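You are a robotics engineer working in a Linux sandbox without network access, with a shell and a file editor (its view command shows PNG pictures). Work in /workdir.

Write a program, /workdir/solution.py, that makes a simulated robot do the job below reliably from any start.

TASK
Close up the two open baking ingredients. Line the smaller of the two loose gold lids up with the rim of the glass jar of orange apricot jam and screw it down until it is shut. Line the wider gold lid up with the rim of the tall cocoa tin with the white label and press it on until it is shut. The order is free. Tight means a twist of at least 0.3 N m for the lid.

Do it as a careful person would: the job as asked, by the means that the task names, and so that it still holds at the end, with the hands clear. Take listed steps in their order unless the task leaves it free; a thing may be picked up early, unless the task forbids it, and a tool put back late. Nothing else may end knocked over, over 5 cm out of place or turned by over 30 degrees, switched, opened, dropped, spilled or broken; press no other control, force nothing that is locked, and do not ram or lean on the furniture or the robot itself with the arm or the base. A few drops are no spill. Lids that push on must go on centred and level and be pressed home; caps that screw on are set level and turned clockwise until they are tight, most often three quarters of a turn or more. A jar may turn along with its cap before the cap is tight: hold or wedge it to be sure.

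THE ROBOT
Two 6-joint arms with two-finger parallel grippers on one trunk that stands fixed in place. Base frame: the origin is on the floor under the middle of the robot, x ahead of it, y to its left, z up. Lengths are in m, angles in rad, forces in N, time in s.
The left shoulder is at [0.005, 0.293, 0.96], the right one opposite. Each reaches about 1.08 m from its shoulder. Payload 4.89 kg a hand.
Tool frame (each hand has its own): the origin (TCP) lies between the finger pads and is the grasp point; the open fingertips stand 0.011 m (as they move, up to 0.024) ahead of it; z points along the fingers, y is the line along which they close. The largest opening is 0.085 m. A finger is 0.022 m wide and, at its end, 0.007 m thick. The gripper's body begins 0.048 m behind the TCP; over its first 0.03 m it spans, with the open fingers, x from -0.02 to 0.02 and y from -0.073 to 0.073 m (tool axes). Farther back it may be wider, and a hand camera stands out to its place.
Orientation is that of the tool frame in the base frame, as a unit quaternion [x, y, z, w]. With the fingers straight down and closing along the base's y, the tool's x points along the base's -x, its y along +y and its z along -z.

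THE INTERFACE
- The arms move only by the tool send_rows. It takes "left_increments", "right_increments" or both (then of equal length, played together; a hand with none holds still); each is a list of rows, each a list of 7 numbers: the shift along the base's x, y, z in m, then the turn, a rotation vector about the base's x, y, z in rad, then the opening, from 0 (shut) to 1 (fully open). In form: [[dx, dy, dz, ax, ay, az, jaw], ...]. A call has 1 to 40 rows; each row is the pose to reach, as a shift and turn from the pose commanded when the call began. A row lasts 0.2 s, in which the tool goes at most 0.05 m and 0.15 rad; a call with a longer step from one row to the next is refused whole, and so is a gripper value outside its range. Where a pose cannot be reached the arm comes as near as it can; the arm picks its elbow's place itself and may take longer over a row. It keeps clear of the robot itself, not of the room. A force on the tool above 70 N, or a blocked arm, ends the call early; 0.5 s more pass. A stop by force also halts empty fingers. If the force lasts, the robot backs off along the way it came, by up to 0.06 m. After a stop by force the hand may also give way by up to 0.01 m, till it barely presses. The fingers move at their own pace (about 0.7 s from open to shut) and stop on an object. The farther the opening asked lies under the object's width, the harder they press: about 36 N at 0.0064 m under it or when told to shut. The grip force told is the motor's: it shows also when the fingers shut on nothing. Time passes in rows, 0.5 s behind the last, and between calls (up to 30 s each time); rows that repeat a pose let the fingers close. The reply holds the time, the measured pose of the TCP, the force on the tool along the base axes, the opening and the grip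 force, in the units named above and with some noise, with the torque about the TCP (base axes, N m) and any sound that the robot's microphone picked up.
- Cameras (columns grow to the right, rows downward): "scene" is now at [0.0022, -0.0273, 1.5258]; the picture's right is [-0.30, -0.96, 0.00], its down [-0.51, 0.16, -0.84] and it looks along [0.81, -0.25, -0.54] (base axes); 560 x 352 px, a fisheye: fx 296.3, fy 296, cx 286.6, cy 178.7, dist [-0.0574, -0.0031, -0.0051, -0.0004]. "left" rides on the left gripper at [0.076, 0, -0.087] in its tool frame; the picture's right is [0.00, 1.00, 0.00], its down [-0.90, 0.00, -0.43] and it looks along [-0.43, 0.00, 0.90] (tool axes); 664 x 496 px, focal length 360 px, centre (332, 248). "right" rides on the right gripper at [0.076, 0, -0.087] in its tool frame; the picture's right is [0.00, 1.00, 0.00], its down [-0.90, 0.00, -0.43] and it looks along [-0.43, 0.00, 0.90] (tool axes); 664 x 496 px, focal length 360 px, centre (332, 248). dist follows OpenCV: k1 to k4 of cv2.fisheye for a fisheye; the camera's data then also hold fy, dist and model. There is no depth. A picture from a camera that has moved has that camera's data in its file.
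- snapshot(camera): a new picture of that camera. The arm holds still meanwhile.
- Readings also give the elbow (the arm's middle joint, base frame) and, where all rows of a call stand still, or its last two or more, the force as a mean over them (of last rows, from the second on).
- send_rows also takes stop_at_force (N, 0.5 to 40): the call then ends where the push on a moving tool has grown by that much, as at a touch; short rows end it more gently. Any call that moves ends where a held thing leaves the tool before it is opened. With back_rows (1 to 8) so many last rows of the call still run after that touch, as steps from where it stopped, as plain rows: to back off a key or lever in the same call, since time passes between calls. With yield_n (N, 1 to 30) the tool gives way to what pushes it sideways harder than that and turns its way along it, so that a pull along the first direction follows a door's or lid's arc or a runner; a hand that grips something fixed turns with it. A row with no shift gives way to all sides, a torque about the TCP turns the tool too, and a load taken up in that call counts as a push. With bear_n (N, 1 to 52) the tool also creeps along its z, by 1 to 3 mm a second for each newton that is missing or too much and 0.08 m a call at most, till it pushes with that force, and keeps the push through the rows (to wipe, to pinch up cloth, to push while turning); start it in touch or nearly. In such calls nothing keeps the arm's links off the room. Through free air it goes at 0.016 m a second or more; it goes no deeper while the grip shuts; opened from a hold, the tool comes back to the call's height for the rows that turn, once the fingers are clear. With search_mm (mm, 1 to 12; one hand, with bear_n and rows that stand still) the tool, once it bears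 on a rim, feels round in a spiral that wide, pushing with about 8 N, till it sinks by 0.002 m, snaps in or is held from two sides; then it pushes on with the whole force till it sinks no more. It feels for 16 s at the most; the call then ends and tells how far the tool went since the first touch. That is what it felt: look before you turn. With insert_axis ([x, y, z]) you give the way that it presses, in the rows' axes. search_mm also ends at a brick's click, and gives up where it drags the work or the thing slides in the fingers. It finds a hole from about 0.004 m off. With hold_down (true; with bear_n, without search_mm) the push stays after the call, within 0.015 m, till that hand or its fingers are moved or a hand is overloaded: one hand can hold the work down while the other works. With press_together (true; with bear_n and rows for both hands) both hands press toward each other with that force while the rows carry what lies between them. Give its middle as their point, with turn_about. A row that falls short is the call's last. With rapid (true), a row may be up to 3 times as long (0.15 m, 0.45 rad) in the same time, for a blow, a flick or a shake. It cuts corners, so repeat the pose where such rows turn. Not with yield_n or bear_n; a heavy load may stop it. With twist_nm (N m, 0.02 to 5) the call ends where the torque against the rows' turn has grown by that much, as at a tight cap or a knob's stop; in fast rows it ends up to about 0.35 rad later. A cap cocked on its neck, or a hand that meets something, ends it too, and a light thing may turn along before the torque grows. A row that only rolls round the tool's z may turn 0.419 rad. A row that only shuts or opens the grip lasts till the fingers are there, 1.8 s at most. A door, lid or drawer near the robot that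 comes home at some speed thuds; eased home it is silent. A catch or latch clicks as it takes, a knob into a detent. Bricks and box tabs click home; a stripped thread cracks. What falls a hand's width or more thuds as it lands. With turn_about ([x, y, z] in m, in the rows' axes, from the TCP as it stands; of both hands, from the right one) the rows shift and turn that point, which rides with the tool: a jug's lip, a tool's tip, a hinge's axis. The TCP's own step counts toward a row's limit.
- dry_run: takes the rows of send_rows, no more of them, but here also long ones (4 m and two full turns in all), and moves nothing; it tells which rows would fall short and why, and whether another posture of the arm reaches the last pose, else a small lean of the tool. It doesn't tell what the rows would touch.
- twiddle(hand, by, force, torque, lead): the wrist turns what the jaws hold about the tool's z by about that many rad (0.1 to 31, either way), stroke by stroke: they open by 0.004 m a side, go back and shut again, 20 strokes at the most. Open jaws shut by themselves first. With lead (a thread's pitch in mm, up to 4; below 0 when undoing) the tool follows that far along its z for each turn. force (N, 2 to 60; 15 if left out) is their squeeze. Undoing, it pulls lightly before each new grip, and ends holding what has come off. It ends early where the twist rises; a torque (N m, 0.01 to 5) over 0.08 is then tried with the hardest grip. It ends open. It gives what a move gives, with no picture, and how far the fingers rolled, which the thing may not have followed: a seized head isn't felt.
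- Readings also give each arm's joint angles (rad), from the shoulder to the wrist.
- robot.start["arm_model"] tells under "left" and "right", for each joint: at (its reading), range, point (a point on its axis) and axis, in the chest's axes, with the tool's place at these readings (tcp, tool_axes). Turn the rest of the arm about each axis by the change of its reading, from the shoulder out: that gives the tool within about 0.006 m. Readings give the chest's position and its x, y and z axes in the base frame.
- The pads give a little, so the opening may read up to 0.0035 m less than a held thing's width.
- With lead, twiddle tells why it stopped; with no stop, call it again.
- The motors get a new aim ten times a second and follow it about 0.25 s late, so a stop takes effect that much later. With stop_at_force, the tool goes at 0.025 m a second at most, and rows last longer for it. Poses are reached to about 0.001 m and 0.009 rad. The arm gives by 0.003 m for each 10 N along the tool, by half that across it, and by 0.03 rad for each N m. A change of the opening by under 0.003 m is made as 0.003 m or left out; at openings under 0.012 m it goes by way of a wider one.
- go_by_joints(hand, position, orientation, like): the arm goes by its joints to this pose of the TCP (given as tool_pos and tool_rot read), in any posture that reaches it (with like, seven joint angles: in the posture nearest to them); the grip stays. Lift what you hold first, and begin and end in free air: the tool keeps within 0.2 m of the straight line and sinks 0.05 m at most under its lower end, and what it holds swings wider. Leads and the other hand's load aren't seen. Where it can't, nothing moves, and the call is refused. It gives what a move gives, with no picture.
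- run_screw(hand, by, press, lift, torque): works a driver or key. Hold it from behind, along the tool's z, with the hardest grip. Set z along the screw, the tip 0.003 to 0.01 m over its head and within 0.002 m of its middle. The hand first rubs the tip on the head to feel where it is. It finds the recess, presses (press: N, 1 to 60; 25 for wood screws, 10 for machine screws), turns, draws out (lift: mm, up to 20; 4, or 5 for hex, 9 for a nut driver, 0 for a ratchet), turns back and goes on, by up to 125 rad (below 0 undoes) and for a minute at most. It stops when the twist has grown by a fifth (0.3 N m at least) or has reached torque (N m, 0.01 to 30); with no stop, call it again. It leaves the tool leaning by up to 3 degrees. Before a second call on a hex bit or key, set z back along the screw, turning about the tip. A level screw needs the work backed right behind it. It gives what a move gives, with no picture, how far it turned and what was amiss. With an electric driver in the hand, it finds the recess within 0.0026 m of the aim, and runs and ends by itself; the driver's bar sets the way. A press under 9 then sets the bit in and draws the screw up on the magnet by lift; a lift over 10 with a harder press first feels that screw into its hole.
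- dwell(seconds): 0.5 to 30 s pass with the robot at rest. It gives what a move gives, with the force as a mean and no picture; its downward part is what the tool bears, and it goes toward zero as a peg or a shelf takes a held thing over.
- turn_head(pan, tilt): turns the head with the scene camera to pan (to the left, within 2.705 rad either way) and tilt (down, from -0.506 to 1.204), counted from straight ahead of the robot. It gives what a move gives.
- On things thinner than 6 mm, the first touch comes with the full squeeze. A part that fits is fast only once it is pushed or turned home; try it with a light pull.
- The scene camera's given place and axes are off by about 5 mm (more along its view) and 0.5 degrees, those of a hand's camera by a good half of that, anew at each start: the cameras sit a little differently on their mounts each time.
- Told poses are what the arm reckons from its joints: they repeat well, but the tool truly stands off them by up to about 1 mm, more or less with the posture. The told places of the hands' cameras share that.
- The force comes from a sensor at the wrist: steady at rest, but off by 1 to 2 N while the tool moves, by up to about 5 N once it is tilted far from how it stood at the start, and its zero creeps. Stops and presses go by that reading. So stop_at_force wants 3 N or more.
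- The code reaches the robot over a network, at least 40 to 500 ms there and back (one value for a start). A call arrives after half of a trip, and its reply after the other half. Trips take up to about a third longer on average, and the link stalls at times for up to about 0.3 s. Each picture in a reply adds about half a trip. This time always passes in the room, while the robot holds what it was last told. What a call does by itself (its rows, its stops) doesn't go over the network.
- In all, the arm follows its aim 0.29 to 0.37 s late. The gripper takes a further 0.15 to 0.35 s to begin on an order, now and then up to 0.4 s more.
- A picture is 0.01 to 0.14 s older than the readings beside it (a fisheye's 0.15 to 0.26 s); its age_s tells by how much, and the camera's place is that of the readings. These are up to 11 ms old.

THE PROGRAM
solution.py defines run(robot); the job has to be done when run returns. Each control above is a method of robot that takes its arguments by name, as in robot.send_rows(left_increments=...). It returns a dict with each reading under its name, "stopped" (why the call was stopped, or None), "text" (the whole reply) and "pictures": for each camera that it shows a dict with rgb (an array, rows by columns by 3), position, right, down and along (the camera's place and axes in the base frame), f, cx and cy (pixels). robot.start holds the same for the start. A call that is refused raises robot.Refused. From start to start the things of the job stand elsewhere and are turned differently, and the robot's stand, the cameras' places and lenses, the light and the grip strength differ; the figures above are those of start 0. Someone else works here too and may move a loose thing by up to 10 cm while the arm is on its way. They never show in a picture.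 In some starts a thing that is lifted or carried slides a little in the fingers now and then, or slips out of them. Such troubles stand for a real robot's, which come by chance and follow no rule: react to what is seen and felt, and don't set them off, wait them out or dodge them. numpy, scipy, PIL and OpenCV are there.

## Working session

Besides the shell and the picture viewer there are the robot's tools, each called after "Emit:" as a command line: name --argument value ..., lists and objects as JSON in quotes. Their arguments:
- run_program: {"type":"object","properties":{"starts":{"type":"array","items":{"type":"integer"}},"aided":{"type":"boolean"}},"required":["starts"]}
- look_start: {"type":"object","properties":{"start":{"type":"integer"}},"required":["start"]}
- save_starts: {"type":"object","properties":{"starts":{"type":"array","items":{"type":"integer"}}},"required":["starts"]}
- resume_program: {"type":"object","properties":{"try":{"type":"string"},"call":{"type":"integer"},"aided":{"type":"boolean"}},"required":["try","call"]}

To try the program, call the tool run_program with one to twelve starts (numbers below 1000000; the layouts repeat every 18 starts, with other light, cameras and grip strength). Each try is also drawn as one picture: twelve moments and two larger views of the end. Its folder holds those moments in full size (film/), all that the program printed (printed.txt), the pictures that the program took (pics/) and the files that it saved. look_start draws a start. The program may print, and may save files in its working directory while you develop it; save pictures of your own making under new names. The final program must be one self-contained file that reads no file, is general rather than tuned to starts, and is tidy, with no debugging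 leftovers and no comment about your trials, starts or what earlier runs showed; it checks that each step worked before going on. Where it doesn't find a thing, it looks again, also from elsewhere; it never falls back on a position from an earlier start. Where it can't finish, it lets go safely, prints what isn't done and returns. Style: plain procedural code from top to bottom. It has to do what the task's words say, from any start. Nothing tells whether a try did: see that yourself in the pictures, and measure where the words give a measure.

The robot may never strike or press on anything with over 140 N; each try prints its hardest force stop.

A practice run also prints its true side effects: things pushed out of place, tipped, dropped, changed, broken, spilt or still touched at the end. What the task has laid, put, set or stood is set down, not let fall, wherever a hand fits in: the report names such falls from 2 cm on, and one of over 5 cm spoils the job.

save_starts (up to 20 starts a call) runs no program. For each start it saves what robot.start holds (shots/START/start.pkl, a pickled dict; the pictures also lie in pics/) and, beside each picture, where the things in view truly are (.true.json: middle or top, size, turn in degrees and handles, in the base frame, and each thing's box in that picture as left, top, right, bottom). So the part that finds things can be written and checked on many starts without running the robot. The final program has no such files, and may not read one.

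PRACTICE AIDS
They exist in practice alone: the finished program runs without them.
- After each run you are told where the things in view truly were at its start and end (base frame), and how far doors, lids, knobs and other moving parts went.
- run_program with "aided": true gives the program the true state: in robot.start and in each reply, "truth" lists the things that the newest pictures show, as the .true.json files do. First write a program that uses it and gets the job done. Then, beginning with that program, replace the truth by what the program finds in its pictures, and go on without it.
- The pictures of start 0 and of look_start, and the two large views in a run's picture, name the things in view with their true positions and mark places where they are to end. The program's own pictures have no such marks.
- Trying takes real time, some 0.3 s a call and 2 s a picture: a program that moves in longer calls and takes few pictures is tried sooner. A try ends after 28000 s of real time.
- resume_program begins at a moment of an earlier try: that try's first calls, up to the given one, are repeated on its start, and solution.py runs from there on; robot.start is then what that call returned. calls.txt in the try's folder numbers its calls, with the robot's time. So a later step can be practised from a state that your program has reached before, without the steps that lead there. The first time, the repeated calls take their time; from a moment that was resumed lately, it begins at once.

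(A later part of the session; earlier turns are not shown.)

```bash
cd /workdir; cat dev/aided2.py; cat solution.py | head -150; cat dev/show.py dev/mos.py
```

```text
import numpy as np, pickle
from scipy.spatial.transform import Rotation as Rot
DOWN = Rot.from_quat([0,1,0,0])
UP=np.array([0,0,1.0])
S={'cmd':{}, 'jaw':{'left':1.0,'right':1.0},'truth':{},'log':[],'n':0}
BASE={'left':np.array([0.06,0.42,0.96]),'right':np.array([0.06,-0.42,0.96])}
def pose(h):
    r=S['r']; return np.array(r[h+'_tool_pos']), Rot.from_quat(r[h+'_tool_rot'])
def note(r):
    if 'left_tool_pos' in r: S['r']=r
    for t in r.get('truth',[]):
        n=t['name']
        if n=='lid': n='wide' if max(t['size'])>0.075 else 'small'
        n={'cocoa tin':'tin','apricot jam jar':'jar'}.get(n,n)
        old=S['truth'].get(n)
        if old and n in('tin','jar','wide','small') and n!=S.get('held') and np.linalg.norm(np.subtract(old['centre'],t['centre']))>0.004:
            print('   MOVED',n,old['centre'],'->',t['centre'],'tilt',t['tilt'],'yaw',old['yaw'],t['yaw'],'t',S['r']['time_s'])
        S['truth'][n]=t
    return r
def extra(r): return [l.replace('stopped in ','').replace('the force on the tool changed by as much as was asked','FORCE').split('; the comm')[0][:110] for l in r['text'].split('\n') if not l.startswith(('left_','right_','chest','head','time_s','left joints','right joints'))]
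def brief(tag,h):
    r=S['r']; print(tag,'t',r['time_s'],'z',r[h+'_tool_pos'][2],'F',r[h+'_wrist_force'],'Mz',r[h+'_moment'][2],'w',r[h+'_grip_width'],r[h+'_finger_force'],extra(r))
def sync(h): S['cmd'][h]=pose(h)
def move(robot,h,p=None,rot=None,jaw=None,step=0.045,turn=0.14,hold=0,tag=None,**kw):
    p0,r0=S['cmd'][h]
    p=p0 if p is None else np.asarray(p,float); rot=r0 if rot is None else rot
    if jaw is not None: S['jaw'][h]=jaw
    d=p-p0; a=(rot*r0.inv()).as_rotvec()
    n=int(max(1,np.ceil(np.linalg.norm(d)/step),np.ceil(np.linalg.norm(a)/turn)))
    rows=[[*map(float,d*k/n),*map(float,a*k/n),float(S['jaw'][h])] for k in range(1,n+1)]
    r=note(robot.send_rows(**{h+'_increments':rows+[rows[-1]]*hold},**kw))
    S['cmd'][h]=(p,rot)
    if r['stopped']: sync(h)
    if 'bear_n' in kw: S['cmd'][h]=(pose(h)[0],S['cmd'][h][1])
    if tag or extra(r): brief(tag,h)
    return r
def snap(robot,h,tag):
    r=note(robot.snapshot(camera=h)); p=r['pictures'][h]
    seen=[t['name'] for t in r['truth']]
    S['log'].append(dict(tag=tag,hand=h,pic=p,truth=dict(S['truth']),seen=seen,tcp=S['r'][h+'_tool_pos'],rot=S['r'][h+'_tool_rot'],width=S['r'][h+'_grip_width'],t=S['r']['time_s']))
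    return p
def T(n): return np.array(S['truth'][n]['centre'])
def rot_of(yaw,tilt=0): return Rot.from_rotvec([0,0,yaw])*Rot.from_rotvec([0,-tilt,0])*DOWN
def spare(h,p,rot):
    z=rot.apply([0,0,1]); w=np.asarray(p)-0.242*z-BASE[h]
    rho=np.hypot(w[0],w[1]); az=np.arctan2(w[1],w[0])+(1 if h=='left' else -1)*np.arcsin(0.134/rho)
    f=np.array([np.cos(az),np.sin(az),0]); n=np.cross(UP,f); u=np.cross(z,n); u/=np.linalg.norm(u)
    q=w-0.1*u
    return 0.817-np.hypot(q@f,q[2])
def az(h,p): return np.arctan2(p[1]-BASE[h][1],p[0]-BASE[h][0])
def inhand(h,n):
    p,r=pose(h); t=S['truth'][n]; print('   inhand',n,np.round((T(n)-p)*1e3,1),'tilt',t['tilt'],'w',S['r'][h+'_grip_width'],S['r'][h+'_finger_force'],'t',S['r']['time_s']); return T(n)-p
HOME={'left':[0.45,0.3,1.2],'right':[0.45,-0.4,1.2]}
HULL=np.array([[x,y,z] for x in(-0.011,0.011) for y in(-0.05,0.05) for z in(0.012,-0.015)]+[[x,y,z] for x in(-0.02,0.02) for y in(-0.075,-0.04,0.04,0.075) for z in(-0.025,-0.08)]+[[0.042*np.cos(a),0.042*np.sin(a),z] for a in np.arange(12)*np.pi/6 for z in(-0.07,-0.12)]+[[x,y,z] for x in(-0.058,0.06,0.08,0.108) for y in(-0.02,0.02) for z in(-0.07,-0.11)])
def clear(p,rot,skip):
    q=p+rot.apply(HULL); c=1
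    for n in('tin','jar','wide','small'):
        if n==skip: continue
        t=S['truth'][n]; m=q[:,2]<t['foot_top_z'][1]+0.015
        if m.any(): c=min(c,(np.hypot(*(q[m,:2]-t['centre'][:2]).T)-t['size'][0]/2).min())
    return c
def unload(robot,h):
    sync(h); move(robot,h,pose(h)[0]+UP*0.0005*max(0,S['r'][h+'_wrist_force'][2])); sync(h)
def st(robot,h,y0):
    snap(robot,h,'screw'); t=S['truth']; print('   rel',(t['jar']['yaw']-t['small']['yaw']-y0+360)%360,t['small']['foot_top_z'],'jar',t['jar']['yaw'],'q6',S['r'][h+'_joint angles'][-1])
def fetch(robot,h,n,goal,tilt,yaw):
    fwd=np.array([np.cos(yaw),np.sin(yaw),0])
    for k in range(4):
        c=T(n)
        y=max(az(h,c)+np.radians(np.arange(-90,91,10)),key=lambda y:min(0.03,clear(np.array([c[0],c[1],0.92]),rot_of(y,tilt),n))-0.003*abs(y-az(h,c))+10*min(0,spare(h,[c[0],c[1],1.08],rot_of(y,tilt))-0.01))
        rot=rot_of(y,tilt)
        move(robot,h,[c[0],c[1],1.08],rot,1); snap(robot,h,n+'_high')
        if np.linalg.norm(T(n)-c)>0.004: continue
        move(robot,h,[c[0],c[1],0.97],rot); snap(robot,h,n+'_mid')
        if np.linalg.norm(T(n)-c)>0.004:
            move(robot,h,[c[0],c[1],1.08]); continue
        move(robot,h,[c[0],c[1],0.94],rot); snap(robot,h,n+'_low')
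        if np.linalg.norm(T(n)-c)>0.004:
            move(robot,h,[c[0],c[1],1.08]); continue
        break
    if n=='wide':
        move(robot,h,[c[0],c[1],0.915],step=0.002,stop_at_force=4,tag='down')
        move(robot,h,S['cmd'][h][0]+UP*0.002,jaw=0,hold=2,tag='grip')
    else:
        move(robot,h,[c[0],c[1],0.9195],jaw=0.9,step=0.005,stop_at_force=4)
        move(robot,h,jaw=0,hold=2,tag='grip')
    S['held']=n
    snap(robot,h,n+'_gripped'); inhand(h,n)
    move(robot,h,[c[0],c[1],0.96],step=0.02); snap(robot,h,n+'_lift1'); o=inhand(h,n)
    if np.linalg.norm(o)>0.04: return None
    move(robot,h,[c[0],c[1],1.08]); snap(robot,h,n+'_lift2'); o=inhand(h,n)
    if np.linalg.norm(o)>0.04: return None
    top=S['truth'][goal]['foot_top_z'][1]
    for k in range(3):
        g=T(goal)
        side=np.cross(UP,fwd)*(1 if h=='left' else -1)
        move(robot,h,np.array([g[0],g[1],1.075])+0.075*side,rot_of(yaw,tilt)); snap(robot,h,goal+'_beside'); o=inhand(h,n)
        if np.linalg.norm(o)>0.04: return None
        if np.linalg.norm(T(goal)-g)>0.004: continue
        move(robot,h,np.array([g[0],g[1],top+0.03])-o); snap(robot,h,goal+'_hover'); o=inhand(h,n)
        if np.linalg.norm(o)>0.04: return None
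        if np.linalg.norm(T(goal)-g)<0.004: break
    g=T(goal)
    move(robot,h,np.array([g[0],g[1],top+0.018])-o)
    move(robot,h,np.array([g[0],g[1],top-0.015])-o,step=0.002,stop_at_force=4,tag='touch')
    snap(robot,h,goal+'_touch'); o=inhand(h,n); print('   lid-goal',np.round((T(n)-T(goal))*1e3))
    if np.linalg.norm(o)>0.04: return None
    return o
def job(robot):
    note(robot.start)
    for h in BASE: sync(h)
    for h,y in (('left',0.17),('right',-0.30)):
        move(robot,h,[0.70,y,1.22],rot_of(0,-0.0)); snap(robot,h,'survey0')
        s=1 if h=='left' else -1
        move(robot,h,[0.70,y,1.16],rot_of(s*1.2)); snap(robot,h,'survey1')
        move(robot,h,[0.70,y-s*0.08,1.16],rot_of(-s*1.4)); snap(robot,h,'survey2')
        move(robot,h,[0.62,y-s*0.1,1.2],rot_of(0,-0.35)); snap(robot,h,'survey3')
        move(robot,h,HOME[h],rot_of(0))
    print({n:S['truth'][n]['centre'] for n in ('tin','jar','wide','small') if n in S['truth']})
    for attempt in range(3):
        g=T('tin')
        for tilt in np.radians([0,5,10,15,20,25,30]):
            ok=[h for h in BASE if spare(h,[g[0],g[1],1.075],rot_of(az(h,g),tilt))>0.01]
            if ok: break
        h=ok[0]; yaw=az(h,g); print('TIN',h,'tilt',np.degrees(tilt))
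        o=fetch(robot,h,'wide','tin',tilt,yaw)
        if o is not None:
            move(robot,h,hold=7,bear_n=8,insert_axis=[0,0,-1],tag='bear8')
            move(robot,h,hold=5,bear_n=25,insert_axis=[0,0,-1],tag='bear25')
            unload(robot,h); move(robot,h,jaw=1,hold=1)
        else: print('LOST',S['truth']['wide'])
        S['held']=None
        p=pose(h)[0]; move(robot,h,[p[0]-0.0,p[1],1.08],jaw=1); snap(robot,h,'tin_done'); print('   lid-goal',np.round((T('wide')-T('tin'))*1e3),S['truth']['wide']['tilt'])
        move(robot,h,HOME[h],rot_of(0))
        if o is not None: break
        snap(robot,h,'after_loss')
        if S['truth']['wide']['tilt']>20: break
    h='right'
    for attempt in range(3):
        yaw=0.9
        yaw=az(h,T('jar'))+0.6
        o=fetch(robot,h,'small','jar',0,yaw)
        if o is not None:
            move(robot,h,hold=3,bear_n=20,tag='bear20')
            y0=S['truth']['jar']['yaw']-S['truth']['small']['yaw']; print('y0',y0%360,S['truth']['jar']['yaw'])
            for k in range(4):
                r=move(robot,h,rot=Rot.from_rotvec([0,0,-2.8])*S['cmd'][h][1],turn=0.1,bear_n=20,twist_nm=0.17,tag='run'); st(robot,h,y0)
                unload(robot,h); z=pose(h)[0][2]; move(robot,h,jaw=0.87,hold=1)
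                if r['stopped']: break
                c=T('small'); sync(h)
                move(robot,h,[c[0],c[1],z],rot_of(yaw)); move(robot,h,jaw=0,hold=1); move(robot,h,hold=3,bear_n=20)
            c=T('small'); sync(h)
            move(robot,h,[c[0],c[1],1.045],rot_of(yaw-0.4)); move(robot,h,jaw=0.02/0.085,hold=1)
            move(robot,h,[c[0],c[1],1.015],step=0.003,stop_at_force=4,tag='touch')
            move(robot,h,hold=6,bear_n=52,tag='bear52')
            for k in range(4):
                move(robot,h,rot=Rot.from_rotvec([0,0,-0.15])*S['cmd'][h][1],turn=0.04,bear_n=52,tag='tight')
            unload(robot,h); move(robot,h,pose(h)[0]+UP*0.02); st(robot,h,y0)
        else: print('LOST',S['truth']['small'])
        S['held']=None
        p=pose(h)[0]; move(robot,h,[p[0],p[1],1.08],jaw=1); snap(robot,h,'jar_done'); print('   lid-goal',np.round((T('small')-T('jar'))*1e3),S['truth']['small']['tilt'])
        move(robot,h,HOME[h],rot_of(0))
        if o is not None: break
        snap(robot,h,'after_loss')
        if S['truth']['small']['tilt']>20: break
def run(robot):
    import io,contextlib,traceback
    buf=io.StringIO()
    with contextlib.redirect_stdout(buf):
        try: job(robot)
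        except Exception: traceback.print_exc(file=buf)
    open('log.txt','w').write(buf.getvalue())
    pickle.dump(S['log'],open('log.pkl','wb'))
import numpy as np, pickle
from scipy.spatial.transform import Rotation as Rot
DOWN = Rot.from_quat([0,1,0,0])
UP=np.array([0,0,1.0])
S={'cmd':{}, 'jaw':{'left':1.0,'right':1.0},'truth':{},'log':[],'n':0}
BASE={'left':np.array([0.06,0.42,0.96]),'right':np.array([0.06,-0.42,0.96])}
def pose(h):
    r=S['r']; return np.array(r[h+'_tool_pos']), Rot.from_quat(r[h+'_tool_rot'])
def note(r):
    if 'left_tool_pos' in r: S['r']=r
    for t in r.get('truth',[]):
        n=t['name']
        if n=='lid': n='wide' if max(t['size'])>0.075 else 'small'
        n={'cocoa tin':'tin','apricot jam jar':'jar'}.get(n,n)
        old=S['truth'].get(n)
        if old and n in('tin','jar','wide','small') and n!=S.get('held') and np.linalg.norm(np.subtract(old['centre'],t['centre']))>0.004:
            print('   MOVED',n,old['centre'],'->',t['centre'],'tilt',t['tilt'],'yaw',old['yaw'],t['yaw'],'t',S['r']['time_s'])
        S['truth'][n]=t
    return r
def extra(r): return [l.replace('stopped in ','').replace('the force on the tool changed by as much as was asked','FORCE').split('; the comm')[0][:110] for l in r['text'].split('\n') if not l.startswith(('left_','right_','chest','head','time_s','left joints','right joints'))]
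def brief(tag,h):
    r=S['r']; print(tag,'t',r['time_s'],'z',r[h+'_tool_pos'][2],'F',r[h+'_wrist_force'],'Mz',r[h+'_moment'][2],'w',r[h+'_grip_width'],r[h+'_finger_force'],extra(r))
def sync(h): S['cmd'][h]=pose(h)
def move(robot,h,p=None,rot=None,jaw=None,step=0.045,turn=0.14,hold=0,tag=None,**kw):
    p0,r0=S['cmd'][h]
    p=p0 if p is None else np.asarray(p,float); rot=r0 if rot is None else rot
    if jaw is not None: S['jaw'][h]=jaw
    d=p-p0; a=(rot*r0.inv()).as_rotvec()
    n=int(max(1,np.ceil(np.linalg.norm(d)/step),np.ceil(np.linalg.norm(a)/turn)))
    rows=[[*map(float,d*k/n),*map(float,a*k/n),float(S['jaw'][h])] for k in range(1,n+1)]
    r=note(robot.send_rows(**{h+'_increments':rows+[rows[-1]]*hold},**kw))
    S['cmd'][h]=(p,rot)
    if r['stopped']: sync(h)
    if 'bear_n' in kw: S['cmd'][h]=(pose(h)[0],S['cmd'][h][1])
    if tag: brief(tag,h)
    return r
def snap(robot,h,tag):
    r=note(robot.snapshot(camera=h)); p=r['pictures'][h]
    seen=[t['name'] for t in r['truth']]
    S['log'].append(dict(tag=tag,hand=h,pic=p,truth=dict(S['truth']),seen=seen,tcp=S['r'][h+'_tool_pos'],rot=S['r'][h+'_tool_rot'],width=S['r'][h+'_grip_width'],t=S['r']['time_s']))
    return p
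def T(n): return np.array(S['truth'][n]['centre'])
def rot_of(yaw,tilt=0): return Rot.from_rotvec([0,0,yaw])*Rot.from_rotvec([0,-tilt,0])*DOWN
def spare(h,p,rot):
    z=rot.apply([0,0,1]); w=np.asarray(p)-0.242*z-BASE[h]
    rho=np.hypot(w[0],w[1]); az=np.arctan2(w[1],w[0])+(1 if h=='left' else -1)*np.arcsin(0.134/rho)
    f=np.array([np.cos(az),np.sin(az),0]); n=np.cross(UP,f); u=np.cross(z,n); u/=np.linalg.norm(u)
    q=w-0.1*u
    return 0.817-np.hypot(q@f,q[2])
def az(h,p): return np.arctan2(p[1]-BASE[h][1],p[0]-BASE[h][0])
def inhand(h,n):
    p,r=pose(h); t=S['truth'][n]; print('   inhand',n,np.round((T(n)-p)*1e3,1),'tilt',t['tilt'],'w',S['r'][h+'_grip_width'],S['r'][h+'_finger_force'],'t',S['r']['time_s']); return T(n)-p
HOME={'left':[0.45,0.3,1.2],'right':[0.45,-0.4,1.2]}
HULL=np.array([[x,y,z] for x in(-0.011,0.011) for y in(-0.05,0.05) for z in(0.012,-0.015)]+[[x,y,z] for x in(-0.02,0.02) for y in(-0.075,-0.04,0.04,0.075) for z in(-0.025,-0.08)]+[[0.042*np.cos(a),0.042*np.sin(a),z] for a in np.arange(12)*np.pi/6 for z in(-0.07,-0.12)]+[[x,y,z] for x in(-0.058,0.06,0.08,0.108) for y in(-0.02,0.02) for z in(-0.07,-0.11)])
def clear(p,rot,skip):
    q=p+rot.apply(HULL); c=1
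    for n in('tin','jar','wide','small'):
        if n==skip: continue
        t=S['truth'][n]; m=q[:,2]<t['foot_top_z'][1]+0.015
        if m.any(): c=min(c,(np.hypot(*(q[m,:2]-t['centre'][:2]).T)-t['size'][0]/2).min())
    return c
def unload(robot,h):
    sync(h); move(robot,h,pose(h)[0]+UP*0.0005*max(0,S['r'][h+'_wrist_force'][2])); sync(h)
def st(robot,h,y0):
    snap(robot,h,'screw'); t=S['truth']; print('   rel',(t['jar']['yaw']-t['small']['yaw']-y0+360)%360,t['small']['foot_top_z'],'jar',t['jar']['yaw'],'q6',S['r'][h+'_joint angles'][-1])
def fetch(robot,h,n,goal,tilt,yaw):
    fwd=np.array([np.cos(yaw),np.sin(yaw),0])
    for k in range(4):
        c=T(n)
        y=max(az(h,c)+np.radians(np.arange(-90,91,10)),key=lambda y:min(0.03,clear(np.array([c[0],c[1],0.92]),rot_of(y,tilt),n))-0.003*abs(y-az(h,c))+10*min(0,spare(h,[c[0],c[1],1.08],rot_of(y,tilt))-0.01))
        rot=rot_of(y,tilt)
        move(robot,h,[c[0],c[1],1.08],rot,1); snap(robot,h,n+'_high')
        if np.linalg.norm(T(n)-c)>0.004: continue
        move(robot,h,[c[0],c[1],0.97],rot); snap(robot,h,n+'_mid')
        if np.linalg.norm(T(n)-c)>0.004:
            move(robot,h,[c[0],c[1],1.08]); continue
        move(robot,h,[c[0],c[1],0.94],rot); snap(robot,h,n+'_low')
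        if np.linalg.norm(T(n)-c)>0.004:
            move(robot,h,[c[0],c[1],1.08]); continue
        break
    if n=='wide':
        move(robot,h,[c[0],c[1],0.915],step=0.002,stop_at_force=4,tag='down')
        move(robot,h,S['cmd'][h][0]+UP*0.002,jaw=0,hold=2,tag='grip')
    else:
        move(robot,h,[c[0],c[1],0.9195],jaw=0.9,step=0.005,stop_at_force=4)
        move(robot,h,jaw=0,hold=2,tag='grip')
    S['held']=n
    snap(robot,h,n+'_gripped'); inhand(h,n)
    move(robot,h,[c[0],c[1],0.96],step=0.02); snap(robot,h,n+'_lift1'); o=inhand(h,n)
    if np.linalg.norm(o)>0.04: return None
    move(robot,h,[c[0],c[1],1.08]); snap(robot,h,n+'_lift2'); o=inhand(h,n)
    if np.linalg.norm(o)>0.04: return None
    top=S['truth'][goal]['foot_top_z'][1]
    for k in range(3):
        g=T(goal)
        side=np.cross(UP,fwd)*(1 if h=='left' else -1)
        move(robot,h,np.array([g[0],g[1],1.075])+0.075*side,rot_of(yaw,tilt)); snap(robot,h,goal+'_beside'); o=inhand(h,n)
        if np.linalg.norm(o)>0.04: return None
        if np.linalg.norm(T(goal)-g)>0.004: continue
        move(robot,h,np.array([g[0],g[1],top+0.03])-o); snap(robot,h,goal+'_hover'); o=inhand(h,n)
        if np.linalg.norm(o)>0.04: return None
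        if np.linalg.norm(T(goal)-g)<0.004: break
    g=T(goal)
    move(robot,h,np.array([g[0],g[1],top+0.018])-o)
    move(robot,h,np.array([g[0],g[1],top-0.015])-o,step=0.002,stop_at_force=4,tag='touch')
    snap(robot,h,goal+'_touch'); o=inhand(h,n); print('   lid-goal',np.round((T(n)-T(goal))*1e3))
    if np.linalg.norm(o)>0.04: return None
    return o
def run(robot):
    note(robot.start); sync('left'); sync('right'); h='right'; S['jaw'][h]=0
    snap(robot,h,''); y0=255
    unload(robot,h); move(robot,h,jaw=0.87,hold=1); c=T('jar')
    a=az('left',c)+np.arcsin(0.134/np.linalg.norm((c-BASE['left'])[:2]))
    move(robot,h,[c[0],c[1],1.013],rot_of(a+0.8)); 
    rot=rot_of(a,np.radians(60)); z=rot.apply([0,0,1]); f=np.array([np.cos(a),np.sin(a),0])
    g=np.array([c[0],c[1],0.95])-0.008*z
    print(spare('left',g,rot))
    move(robot,'left',g-0.12*f+UP*0.17,rot,1,tag='above')
    move(robot,'left',g-0.08*f,rot,1,stop_at_force=6,tag='before'); snap(robot,'left','before')
    move(robot,'left',g,rot,1,step=0.005,stop_at_force=5,tag='in')
    move(robot,'left',jaw=0,hold=1,tag='hold'); snap(robot,'left','hold'); snap(robot,'scene','') if 0 else robot.snapshot(camera='scene')
    print(S['r']['left_joint angles'],S['r']['left_elbow'])
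    for k in range(3):
        move(robot,h,jaw=0,hold=1,tag='grip')
        r=move(robot,h,rot=rot_of(a-0.8),turn=0.06,bear_n=6,twist_nm=0.6,tag='turn'); st(robot,h,y0); brief('L','left')
        if r['stopped']: break
        unload(robot,h); move(robot,h,jaw=0.87,hold=1); move(robot,h,rot=rot_of(a+0.8),tag='back')
    for k in range(4):
        sync(h); move(robot,h,rot=Rot.from_rotvec([0,0,-0.08])*S['cmd'][h][1],turn=0.03,tag='more'); st(robot,h,y0)
import sys,pickle,cv2,numpy as np
out,cols,sc=sys.argv[1],int(sys.argv[2]),float(sys.argv[3]); ims=[]
for a in sys.argv[4:]:
    run,tags=a.split(':'); L=pickle.load(open(f'runs/{run}/log.pkl','rb'))
    for t in tags.split(','):
        es=[L[int(t)]] if t.isdigit() else [e for e in L if e['tag']==t]
        for e in es:
            i=cv2.resize(e['pic']['rgb'][:,:,::-1].copy(),None,fx=sc,fy=sc,interpolation=cv2.INTER_AREA)
            cv2.putText(i,f"{run} {e['tag']} {e['hand']}",(4,14),0,0.45,(0,255,0),1); ims.append(i)
while len(ims)%cols: ims.append(np.zeros_like(ims[0]))
cv2.imwrite(out,np.vstack([np.hstack(ims[k:k+cols]) for k in range(0,len(ims),cols)]))
import sys, cv2, numpy as np
out=sys.argv[1]; cols=int(sys.argv[2]); sc=float(sys.argv[3]); fs=sys.argv[4:]
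ims=[]
for f in fs:
    i=cv2.imread(f); i=cv2.resize(i,(int(664*sc),int(496*sc)),interpolation=cv2.INTER_AREA)
    cv2.putText(i,'/'.join(f.split('/')[-3:]).replace('pics/',''),(4,14),0,0.45,(0,255,0),1); ims.append(i)
while len(ims)%cols: ims.append(np.zeros_like(ims[0]))
cv2.imwrite(out,np.vstack([np.hstack(ims[k:k+cols]) for k in range(0,len(ims),cols)]))
```

```bash
cd /workdir; python dev/show.py m.png 4 0.6 011_start1:0,1,2,3,4,5,6,7 011_start10:0,1,2,3,4,5,6,7; cat shots/0/pics/*scene*.true.json | head -c 2500; ls shots/0 shots/0/pics
```

```text
{"time_s": 0.0, "things": [{"name": "apricot jam jar", "centre": [0.775, -0.369, 0.951], "size": [0.072, 0.072, 0.103], "yaw": 165.0, "tilt": 0, "foot_top_z": [0.9, 1.003], "box": [306, 173, 327, 208]}, {"name": "cocoa tin", "centre": [0.78, 0.02, 0.963], "size": [0.078, 0.078, 0.126], "yaw": -90.0, "tilt": 0, "foot_top_z": [0.9, 1.026], "box": [187, 183, 218, 230]}, {"name": "lid", "centre": [0.68, 0.13, 0.909], "size": [0.086, 0.086, 0.018], "yaw": -90.0, "tilt": 0, "foot_top_z": [0.9, 0.918], "box": [161, 233, 188, 257]}, {"name": "lid", "centre": [0.67, -0.04, 0.907], "size": [0.061, 0.061, 0.014], "yaw": -90.0, "tilt": 0, "foot_top_z": [0.9, 0.914], "box": [218, 230, 238, 247]}]}shots/0:
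pics
start.pkl

shots/0/pics:
000_left.json
000_left.png
000_left.true.json
000_right.json
000_right.png
000_right.true.json
000_scene.json
000_scene.png
000_scene.true.json
```

View /workdir/m.png

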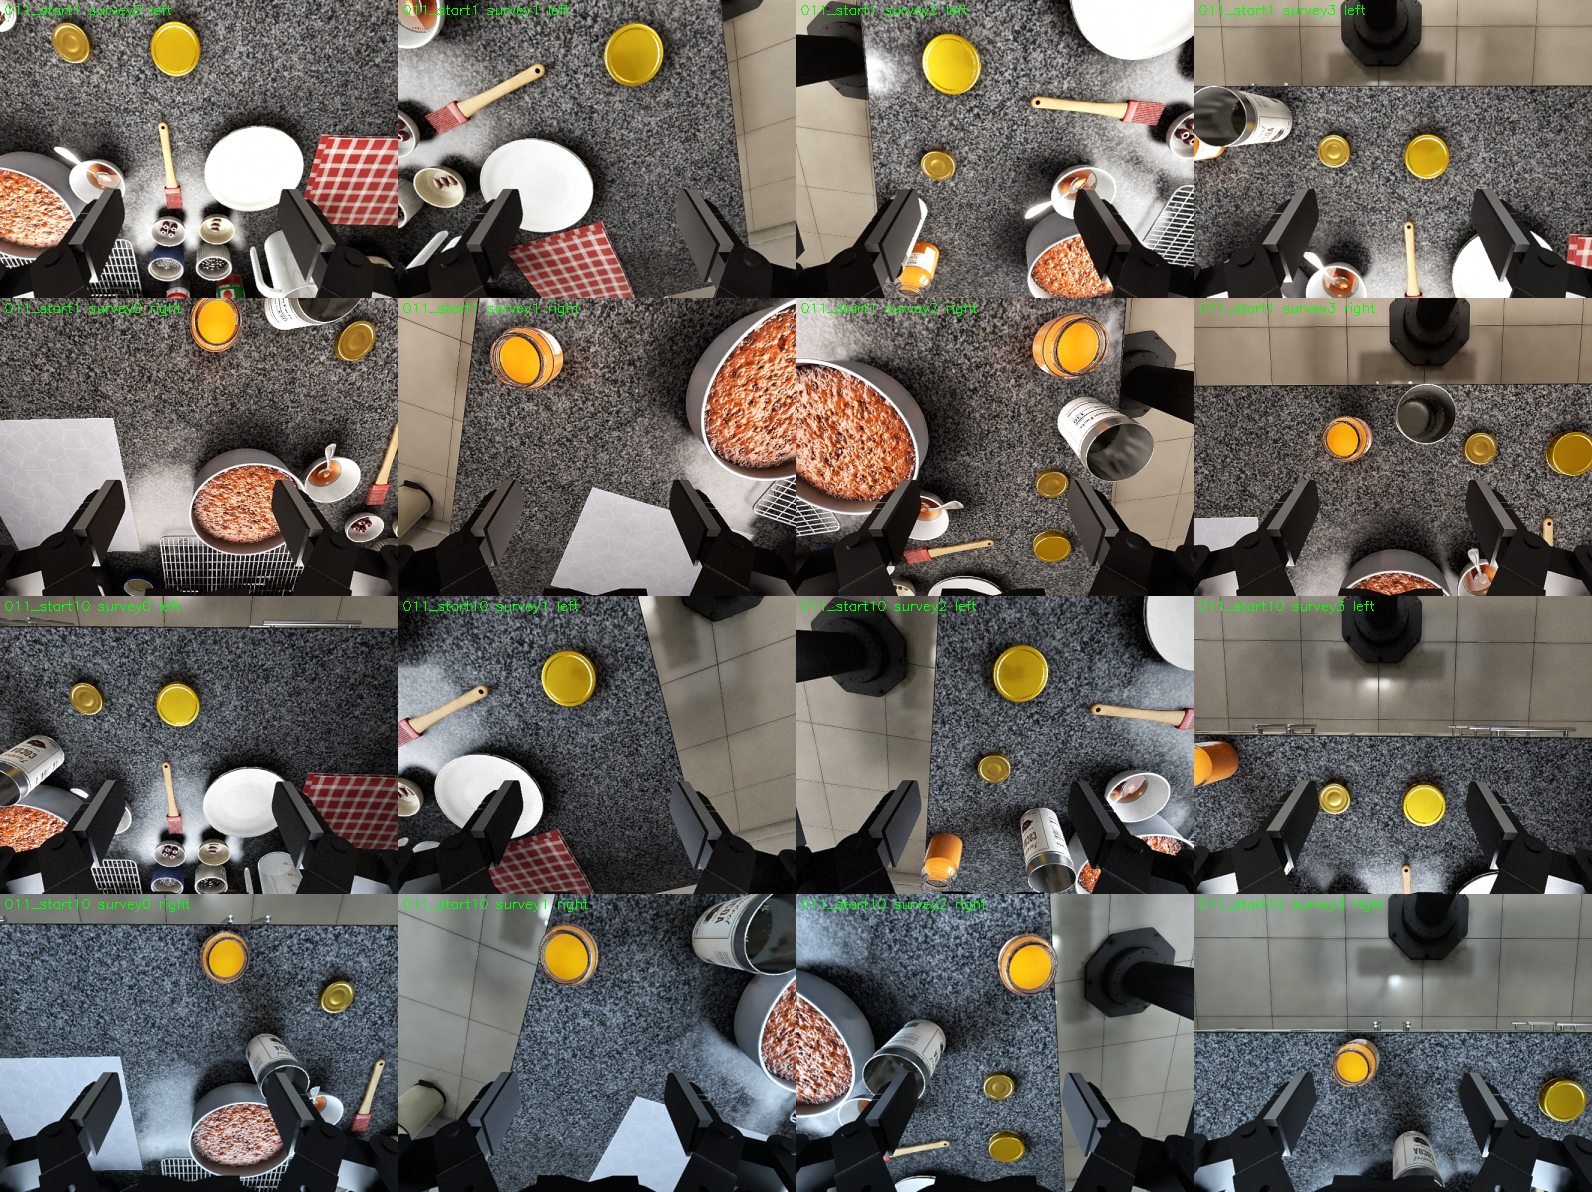

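```bash
cd /workdir; python dev/show.py m.png 4 0.7 011_start2:wide_high,wide_low,wide_gripped,tin_beside,tin_hover,tin_done,small_high,small_low,small_gripped,jar_beside,jar_hover,jar_done
```

```text
(no output)
```

View /workdir/m.png

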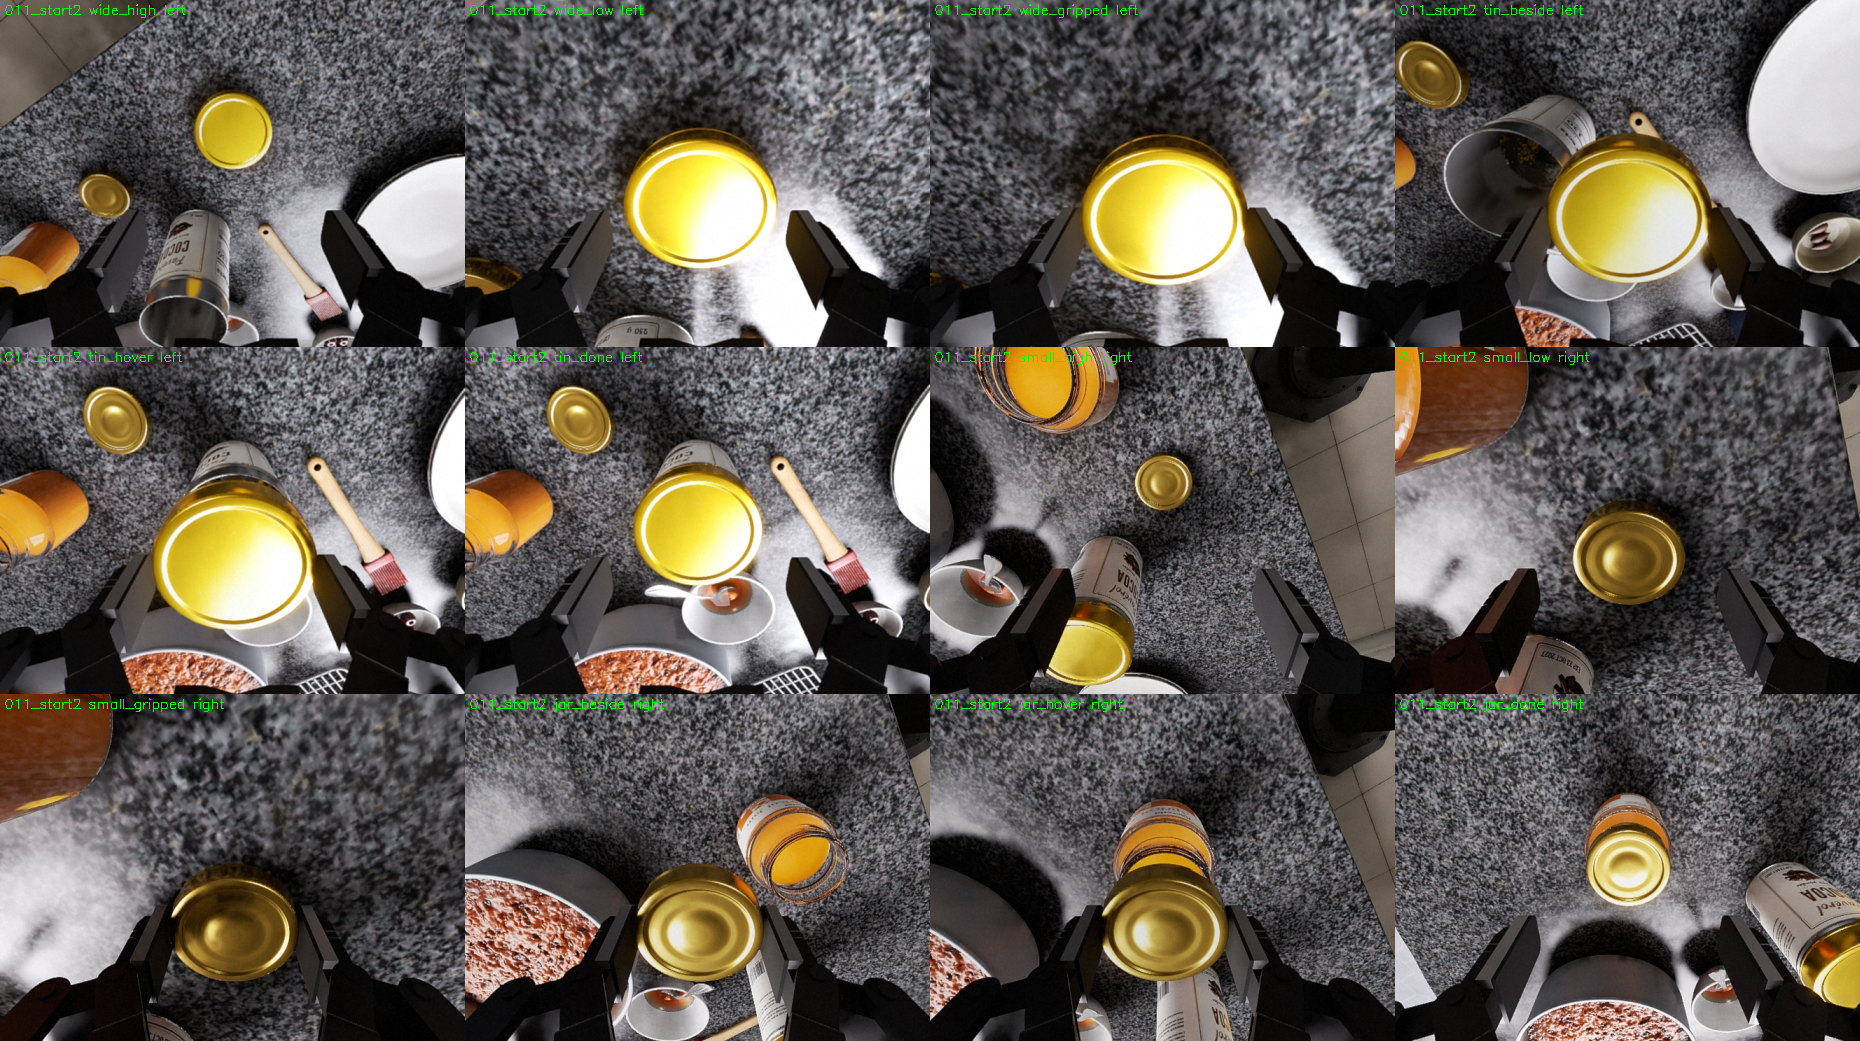

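```bash
cd /workdir; df -h . | tail -1; ls runs/011_start2 runs/011_start2/pics | head -30; head -12 runs/011_start2/calls.txt | cut -c1-200; cat runs/011_start2/pics/$(ls runs/011_start2/pics | grep json | sed -n 5p) | head -c 800; python -c "
import cv2,scipy,numpy;print(cv2.__version__,scipy.__version__,numpy.__version__)
import pickle
for s in range(18):
    st=pickle.load(open(f'shots/{s}/start.pkl','rb'));p=st['pictures']['left'];print(s,p['f'],p['cx'],p['cy'],p['rgb'].shape,st['pictures']['right']['f'],st['left_tool_pos'],st['right_tool_pos'],[k for k in p if k not in('rgb','f','cx','cy','position','right','down','along')])
"
```

```text
/dev/vda        252G  2.3G   79G   3% /
runs/011_start2:
calls.txt
film
film.png
log.pkl
log.txt
pics
printed.txt
solution.py

runs/011_start2/pics:
000_left.json
000_left.png
000_right.json
000_right.png
000_scene.json
000_scene.png
002_left.json
002_left.png
004_left.json
004_left.png
007_left.json
007_left.png
009_left.json
009_left.png
013_right.json
013_right.png
015_right.json
015_right.png
018_right.json
1 1.8 s send_rows
2 2.0 s snapshot
3 4.7 s send_rows
4 4.9 s snapshot
5 9.7 s send_rows
6 9.8 s snapshot
7 13.0 s send_rows
8 13.2 s snapshot
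9 15.5 s send_rows
10 17.4 s send_rows
11 17.5 s snapshot
12 20.3 s send_rows
{"position": [0.6724, 0.0995, 1.2464], "right": [-0.9327, 0.3607, 0.004], "down": [0.3272, 0.8416, 0.4297], "along": [0.1517, 0.4021, -0.9029], "f": 359.5, "cx": 332.0, "cy": 248.0, "age_s": 0.023}4.12.0 1.16.1 2.3.5
0 359.5 332.0 248.0 (496, 664, 3) 359.5 [0.4637, 0.1001, 1.1936] [0.4892, -0.2742, 1.2322] ['age_s']
1 359.5 332.0 248.0 (496, 664, 3) 359.5 [0.383, 0.0593, 1.2403] [0.4459, -0.3404, 1.215] ['age_s']
2 359.5 332.0 248.0 (496, 664, 3) 359.5 [0.526, 0.195, 1.181] [0.4989, -0.2553, 1.2331] ['age_s']
3 359.5 332.0 248.0 (496, 664, 3) 359.5 [0.441, 0.1743, 1.2334] [0.5539, -0.3279, 1.1912] ['age_s']
4 359.5 332.0 248.0 (496, 664, 3) 359.5 [0.375, 0.1019, 1.2376] [0.5052, -0.2426, 1.1979] ['age_s']
5 359.5 332.0 248.0 (496, 664, 3) 359.5 [0.4558, 0.1326, 1.222] [0.4851, -0.2796, 1.1862] ['age_s']
6 359.5 332.0 248.0 (496, 664, 3) 359.5 [0.4535, 0.139, 1.2078] [0.458, -0.3239, 1.2143] ['age_s']
7 359.5 332.0 248.0 (496, 664, 3) 359.5 [0.3821, 0.0681, 1.2492] [0.4996, -0.2542, 1.1641] ['age_s']
8 359.5 332.0 248.0 (496, 664, 3) 359.5 [0.5114, 0.2306, 1.1696] [0.4739, -0.2996, 1.1912] ['age_s']
9 359.5 332.0 248.0 (496, 664, 3) 359.5 [0.5247, 0.1974, 1.196] [0.4697, -0.3049, 1.2302] ['age_s']
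10 359.5 332.0 248.0 (496, 664, 3) 359.5 [0.3841, 0.0543, 1.2667] [0.468, -0.3087, 1.2487] ['age_s']
11 359.5 332.0 248.0 (496, 664, 3) 359.5 [0.5195, 0.2109, 1.1976] [0.5175, -0.2147, 1.2081] ['age_s']
12 359.5 332.0 248.0 (496, 664, 3) 359.5 [0.3846, 0.0535, 1.2584] [0.5634, -0.3985, 1.2101] ['age_s']
13 359.5 332.0 248.0 (496, 664, 3) 359.5 [0.3646, 0.1331, 1.2555] [0.4855, -0.2804, 1.2458] ['age_s']
14 359.5 332.0 248.0 (496, 664, 3) 359.5 [0.5304, 0.1814, 1.177] [0.4825, -0.2854, 1.2077] ['age_s']
15 359.5 332.0 248.0 (496, 664, 3) 359.5 [0.4542, 0.1369, 1.2003] [0.5742, -0.318, 1.1738] ['age_s']
16 359.5 332.0 248.0 (496, 664, 3) 359.5 [0.3595, 0.1464, 1.266] [0.4283, -0.2025, 1.2619] ['age_s']
17 359.5 332.0 248.0 (496, 664, 3) 359.5 [0.5603, 0.2323, 1.1597] [0.4336, -0.1913, 1.2635] ['age_s']
```

```bash
cd /workdir; python - <<'E'
import json,glob
for s in range(18):
    T={}
    for f in glob.glob(f'shots/{s}/pics/*.true.json'):
        for t in json.load(open(f))['things']:
            n=t['name']
            if n=='lid': n='wide' if max(t['size'])>.075 else 'small'
            T[n.split()[-1]]=t['centre'][:2]
    print(s,T)
E
```

```text
0 {'jar': [0.775, -0.369], 'tin': [0.78, 0.02], 'wide': [0.68, 0.13], 'small': [0.67, -0.04]}
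1 {'jar': [0.598, -0.276], 'tin': [0.563, -0.157], 'wide': [0.63, 0.13], 'small': [0.62, -0.04]}
2 {'jar': [0.641, -0.208], 'tin': [0.73, -0.03], 'wide': [0.63, 0.08], 'small': [0.62, -0.09], 'plate': [0.858, 0.23]}
3 {'jar': [0.776, -0.223], 'tin': [0.78, 0.02], 'wide': [0.68, 0.13], 'small': [0.67, -0.04]}
4 {'jar': [0.824, -0.192], 'tin': [0.83, 0.02], 'small': [0.72, -0.04]}
5 {'jar': [0.77, -0.224], 'tin': [0.78, -0.03], 'small': [0.67, -0.09], 'wide': [0.68, 0.08]}
6 {'jar': [0.787, -0.227], 'tin': [0.78, -0.03], 'wide': [0.68, 0.08], 'small': [0.67, -0.09]}
7 {'jar': [0.631, -0.337], 'tin': [0.83, -0.03], 'small': [0.72, -0.09]}
8 {'jar': [0.665, -0.203], 'tin': [0.73, 0.02], 'wide': [0.63, 0.13], 'small': [0.62, -0.04], 'plate': [0.858, 0.28]}
9 {'jar': [0.702, -0.208], 'tin': [0.78, -0.03], 'wide': [0.68, 0.08], 'small': [0.67, -0.09]}
10 {'jar': [0.649, -0.259], 'tin': [0.837, -0.158]}
11 {'jar': [0.802, -0.341], 'tin': [0.78, 0.07], 'wide': [0.68, 0.18], 'small': [0.67, 0.01]}
12 {'jar': [0.684, -0.411], 'tin': [0.759, -0.036], 'small': [0.67, -0.09]}
13 {'jar': [0.663, -0.336], 'tin': [0.733, 0.233]}
14 {'jar': [0.595, -0.154], 'tin': [0.73, 0.02], 'wide': [0.63, 0.13], 'small': [0.62, -0.04], 'plate': [0.858, 0.28], 'brush': [0.862, 0.105]}
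15 {'jar': [0.703, -0.286], 'tin': [0.743, -0.168], 'wide': [0.68, 0.13], 'small': [0.67, -0.04]}
16 {'jar': [0.648, -0.144], 'tin': [0.804, -0.101]}
17 {'jar': [0.679, -0.263], 'tin': [0.78, 0.02], 'wide': [0.68, 0.13], 'small': [0.67, -0.04], 'plate': [0.908, 0.28]}
```

```bash
cd /workdir; cat > dev/cal.py <<'E'
import sys,pickle,time,itertools,cv2,numpy as np
from scipy.optimize import least_squares
from scipy.spatial.transform import Rotation as Rot
def view_of(pic,mount):
    axes=np.array([pic['right'],pic['down'],pic['along']],float).T
    f=pic['f']*(1+(mount[7] if len(mount)>7 else 0))
    lens=np.array([[f,0,pic['cx']],[0,f,pic['cy']],[0,0,1]])
    eye=np.array(pic['position'])+axes@mount[3:6]
    axes=axes@Rot.from_rotvec(mount[:3]).as_matrix()
    return dict(rgb=pic['rgb'],eye=eye,cam=lens@axes.T)
def project(v,P):
    q=(P-v['eye'])@v['cam'].T
    return q[...,:2]/q[...,2:]
def onto(v,px,z):
    d=np.c_[px,np.ones(len(px))]@np.linalg.inv(v['cam']).T
    return v['eye']+d*((z-v['eye'][2])/d[:,2:])
def flat(v,img,corner,shape,cell,z):
    H=v['cam']@np.c_[[cell,0,0],[0,cell,0],np.r_[corner,z]-v['eye']]
    return cv2.warpPerspective(img,H,shape,flags=cv2.INTER_LINEAR|cv2.WARP_INVERSE_MAP)
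def matches(a,b,z,reach):
    mid=(onto(a,np.array([[332,150.]]),z)[0]+onto(b,np.array([[332,150.]]),z)[0])/2
    cell=(a['eye'][2]+b['eye'][2]-2*z)/2/400
    n=600; corner=mid[:2]-n/2*cell
    free=np.zeros((496,664),np.uint8); free[4:300,4:-4]=255
    A,B=[flat(v,cv2.cvtColor(v['rgb'],cv2.COLOR_RGB2GRAY).astype(np.float32),corner,(n,n),cell,z) for v in(a,b)]
    A,B=[cv2.GaussianBlur(I,(0,0),1.0)-cv2.GaussianBlur(I,(0,0),5) for I in(A,B)]
    h=12
    ok=cv2.erode(np.minimum(*[flat(v,free,corner,(n,n),cell,z) for v in(a,b)]),np.ones((2*h+1,)*2,np.uint8))
    out=[]
    for y,x in itertools.product(range(h+reach,n-h-reach,24),repeat=2):
        if ok[y,x]<255: continue
        s=cv2.matchTemplate(B[y-h-reach:y+h+reach+1,x-h-reach:x+h+reach+1],A[y-h:y+h+1,x-h:x+h+1],cv2.TM_CCOEFF_NORMED)
        j,i=np.unravel_index(s.argmax(),s.shape)
        if s[j,i]<0.7 or not(0<i<2*reach and 0<j<2*reach): continue
        cxx=2*s[j,i]-s[j,i-1]-s[j,i+1]; cyy=2*s[j,i]-s[j-1,i]-s[j+1,i]
        if min(cxx,cyy)<0.05: continue
        out.append([x,y,x+i-reach+(s[j,i+1]-s[j,i-1])/2/cxx,y+j-reach+(s[j+1,i]-s[j-1,i])/2/cyy])
    out=np.array(out).reshape(-1,4)
    P=lambda q:np.c_[corner+q*cell,np.full(len(q),z)]
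    return project(a,P(out[:,:2])),project(b,P(out[:,2:]))
def calibrate(pics,fitz=True,fitf=False,verbose=True):
    m=np.zeros(8)
    sig=np.array([.005]*3+[.003]*3+[.02 if fitz else 1e-6]+[.02 if fitf else 1e-7])
    for reach in(16,5):
        V=[view_of(p,m) for p in pics]
        M={(i,j):matches(V[i],V[j],0.9+m[6],reach) for i,j in itertools.combinations(range(len(pics)),2)}
        def res(m,split=False):
            V=[view_of(p,m) for p in pics]
            r=[(onto(V[i],a,0.9+m[6])-onto(V[j],b,0.9+m[6]))[:,:2] for (i,j),(a,b) in M.items()]
            if split: return r
            return np.r_[np.concatenate(r).ravel()/0.0005,m/sig]
        m=least_squares(res,m,loss='soft_l1' if reach>8 else 'cauchy',x_scale=sig).x
    if verbose:
        print('  rot',np.round(m[:3]*1e3,1),'shift',np.round(m[3:6]*1e3,2),'dz',round(m[6]*1e3,2),'f',round(m[7]*1e3,1),'|',' '.join(f"{len(r)}:{np.median(np.hypot(*r.T))*1e3:.2f}" for r in res(m,True) if len(r)))
    return m
if __name__=='__main__':
    for s in map(int,sys.argv[1:]):
        L=pickle.load(open(f'runs/011_start{s}/log.pkl','rb'))
        for h in('left','right'):
            pics=[e['pic'] for e in L if e['hand']==h and e['tag'].startswith('survey')]
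            t=time.time();print(s,h); calibrate(pics); calibrate(pics,False); calibrate(pics,True,True)
E
time python dev/cal.py 1 2 3 5
```

```text
1 left
  rot [-4.4 -0.7  0.1] shift [-0.52 -2.67  2.59] dz 0.59 f 0.0 | 127:0.15 129:0.15 77:0.14 125:0.08 77:0.08 57:0.14
  rot [-4.3 -0.7  0.4] shift [-0.56 -2.79  2.83] dz 0.0 f 0.0 | 126:0.15 130:0.16 78:0.15 124:0.08 77:0.08 57:0.13
  rot [-4.5 -0.7  0. ] shift [-0.54 -2.71  2.04] dz 0.59 f 1.6 | 127:0.14 129:0.14 78:0.12 124:0.08 76:0.10 57:0.13
1 right
  rot [-2.  -1.4  0.9] shift [ 1.06  1.29 -2.  ] dz 0.03 f -0.0 | 136:0.20 124:0.16 69:0.18 101:0.11 63:0.10 30:0.22
  rot [-2.  -1.4  0.9] shift [ 1.06  1.27 -1.99] dz 0.0 f -0.0 | 136:0.20 124:0.16 69:0.17 100:0.11 63:0.10 30:0.21
  rot [-1.9 -1.5  0.3] shift [ 1.11  1.18 -0.09] dz -0.48 f -4.7 | 137:0.15 127:0.13 69:0.16 102:0.07 63:0.12 31:0.22
2 left
  rot [-3.   2.5 -2.3] shift [-0.96  2.43 -1.05] dz 0.17 f 0.0 | 123:0.12 114:0.11 81:0.09 109:0.06 84:0.08 64:0.08
  rot [-3.   2.5 -2.3] shift [-0.97  2.39 -0.98] dz 0.0 f 0.0 | 123:0.11 114:0.11 81:0.08 109:0.07 84:0.08 64:0.08
  rot [-3.1  2.6 -2.4] shift [-0.99  2.4  -1.68] dz 0.22 f 1.7 | 123:0.10 114:0.11 81:0.11 109:0.07 83:0.08 64:0.07
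2 right
  rot [-6.1 -3.3  0. ] shift [ 0.19 -3.56  2.35] dz 1.34 f 0.0 | 138:0.14 109:0.18 77:0.08 103:0.12 80:0.14 59:0.20
  rot [-5.9 -3.4 -0.8] shift [ 0.31 -3.84  2.9 ] dz 0.0 f 0.0 | 138:0.14 110:0.21 77:0.12 102:0.13 80:0.14 58:0.16
  rot [-6.2 -3.4  0.2] shift [ 0.19 -3.56  1.39] dz 1.47 f 2.6 | 136:0.10 109:0.15 76:0.05 102:0.13 79:0.13 57:0.25
3 left
  rot [-4.8  4.1 -2.3] shift [1.92 0.99 3.79] dz 2.52 f 0.0 | 137:0.16 121:0.16 85:0.09 110:0.17 56:0.08 52:0.09
  rot [-4.5  4.1 -0.8] shift [1.76 0.5  4.8 ] dz 0.0 f 0.0 | 137:0.20 120:0.23 85:0.13 110:0.20 56:0.09 53:0.13
  rot [-5.   4.4 -2.5] shift [1.8  0.97 1.95] dz 2.74 f 5.0 | 135:0.11 118:0.10 85:0.11 110:0.13 56:0.09 52:0.10
3 right
  rot [ 2.2 -4.8 -1.8] shift [-1.44  1.32 -2.22] dz 1.07 f -0.0 | 138:0.17 127:0.13 91:0.11 110:0.12 60:0.16 57:0.15
  rot [ 2.2 -4.8 -2.5] shift [-1.37  1.07 -1.8 ] dz 0.0 f -0.0 | 138:0.18 127:0.14 92:0.14 110:0.12 60:0.19 57:0.13
  rot [ 2.4 -4.8 -2.1] shift [-1.42  1.3  -1.16] dz 0.8 f -2.7 | 137:0.17 128:0.13 92:0.10 110:0.12 61:0.12 57:0.13
5 left
  rot [ 5.3  6.7 -3.7] shift [-1.1   1.69 -1.91] dz 1.11 f 0.0 | 135:0.14 125:0.14 88:0.09 118:0.13 58:0.19 50:0.15
  rot [ 5.6  6.8 -3.1] shift [-1.17  1.49 -1.47] dz 0.0 f 0.0 | 135:0.16 126:0.15 87:0.08 118:0.12 58:0.19 50:0.16
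  rot [ 5.3  6.8 -3.7] shift [-1.11  1.68 -2.09] dz 1.11 f 0.5 | 135:0.14 125:0.13 87:0.10 118:0.13 58:0.19 50:0.14
5 right
  rot [0.7 0.1 1.4] shift [-0.35  3.24 -0.54] dz 1.64 f 0.0 | 137:0.12 120:0.14 91:0.07 106:0.14 61:0.08 54:0.13
  rot [ 0.9 -0.   0.4] shift [-0.22  2.91  0.11] dz 0.0 f -0.0 | 137:0.17 120:0.14 91:0.11 107:0.14 61:0.12 55:0.12
  rot [0.6 0.1 1.4] shift [-0.35  3.24 -0.74] dz 1.68 f 0.5 | 137:0.13 120:0.15 91:0.07 106:0.13 61:0.08 54:0.13
real	0m12.645s
user	0m14.831s
sys	0m1.165s
```

```bash
cd /workdir; cat > dev/t1.py <<'E'
import pickle,cv2,numpy as np
rows=[]
for tag in('wide_lift2','jar_beside'):
  a=[];b=[]
  for s in (1,3,6,8,11,13):
    L=pickle.load(open(f'runs/011_start{s}/log.pkl','rb'))
    e=[e for e in L if e['tag']==tag][0]
    I=e['pic']['rgb'][150:450,182:482].astype(np.float32)
    y=(I[...,0]+I[...,1])/2-I[...,2]
    y=y/(I.mean(2)+25)
    a.append(I[:,:,::-1].astype(np.uint8)); b.append(cv2.cvtColor(np.clip(y*180+60,0,255).astype(np.uint8),cv2.COLOR_GRAY2BGR))
  rows+=[np.hstack(a),np.hstack(b)]
cv2.imwrite('m.png',np.vstack(rows))
E
python dev/t1.py
```

```text
(no output)
```

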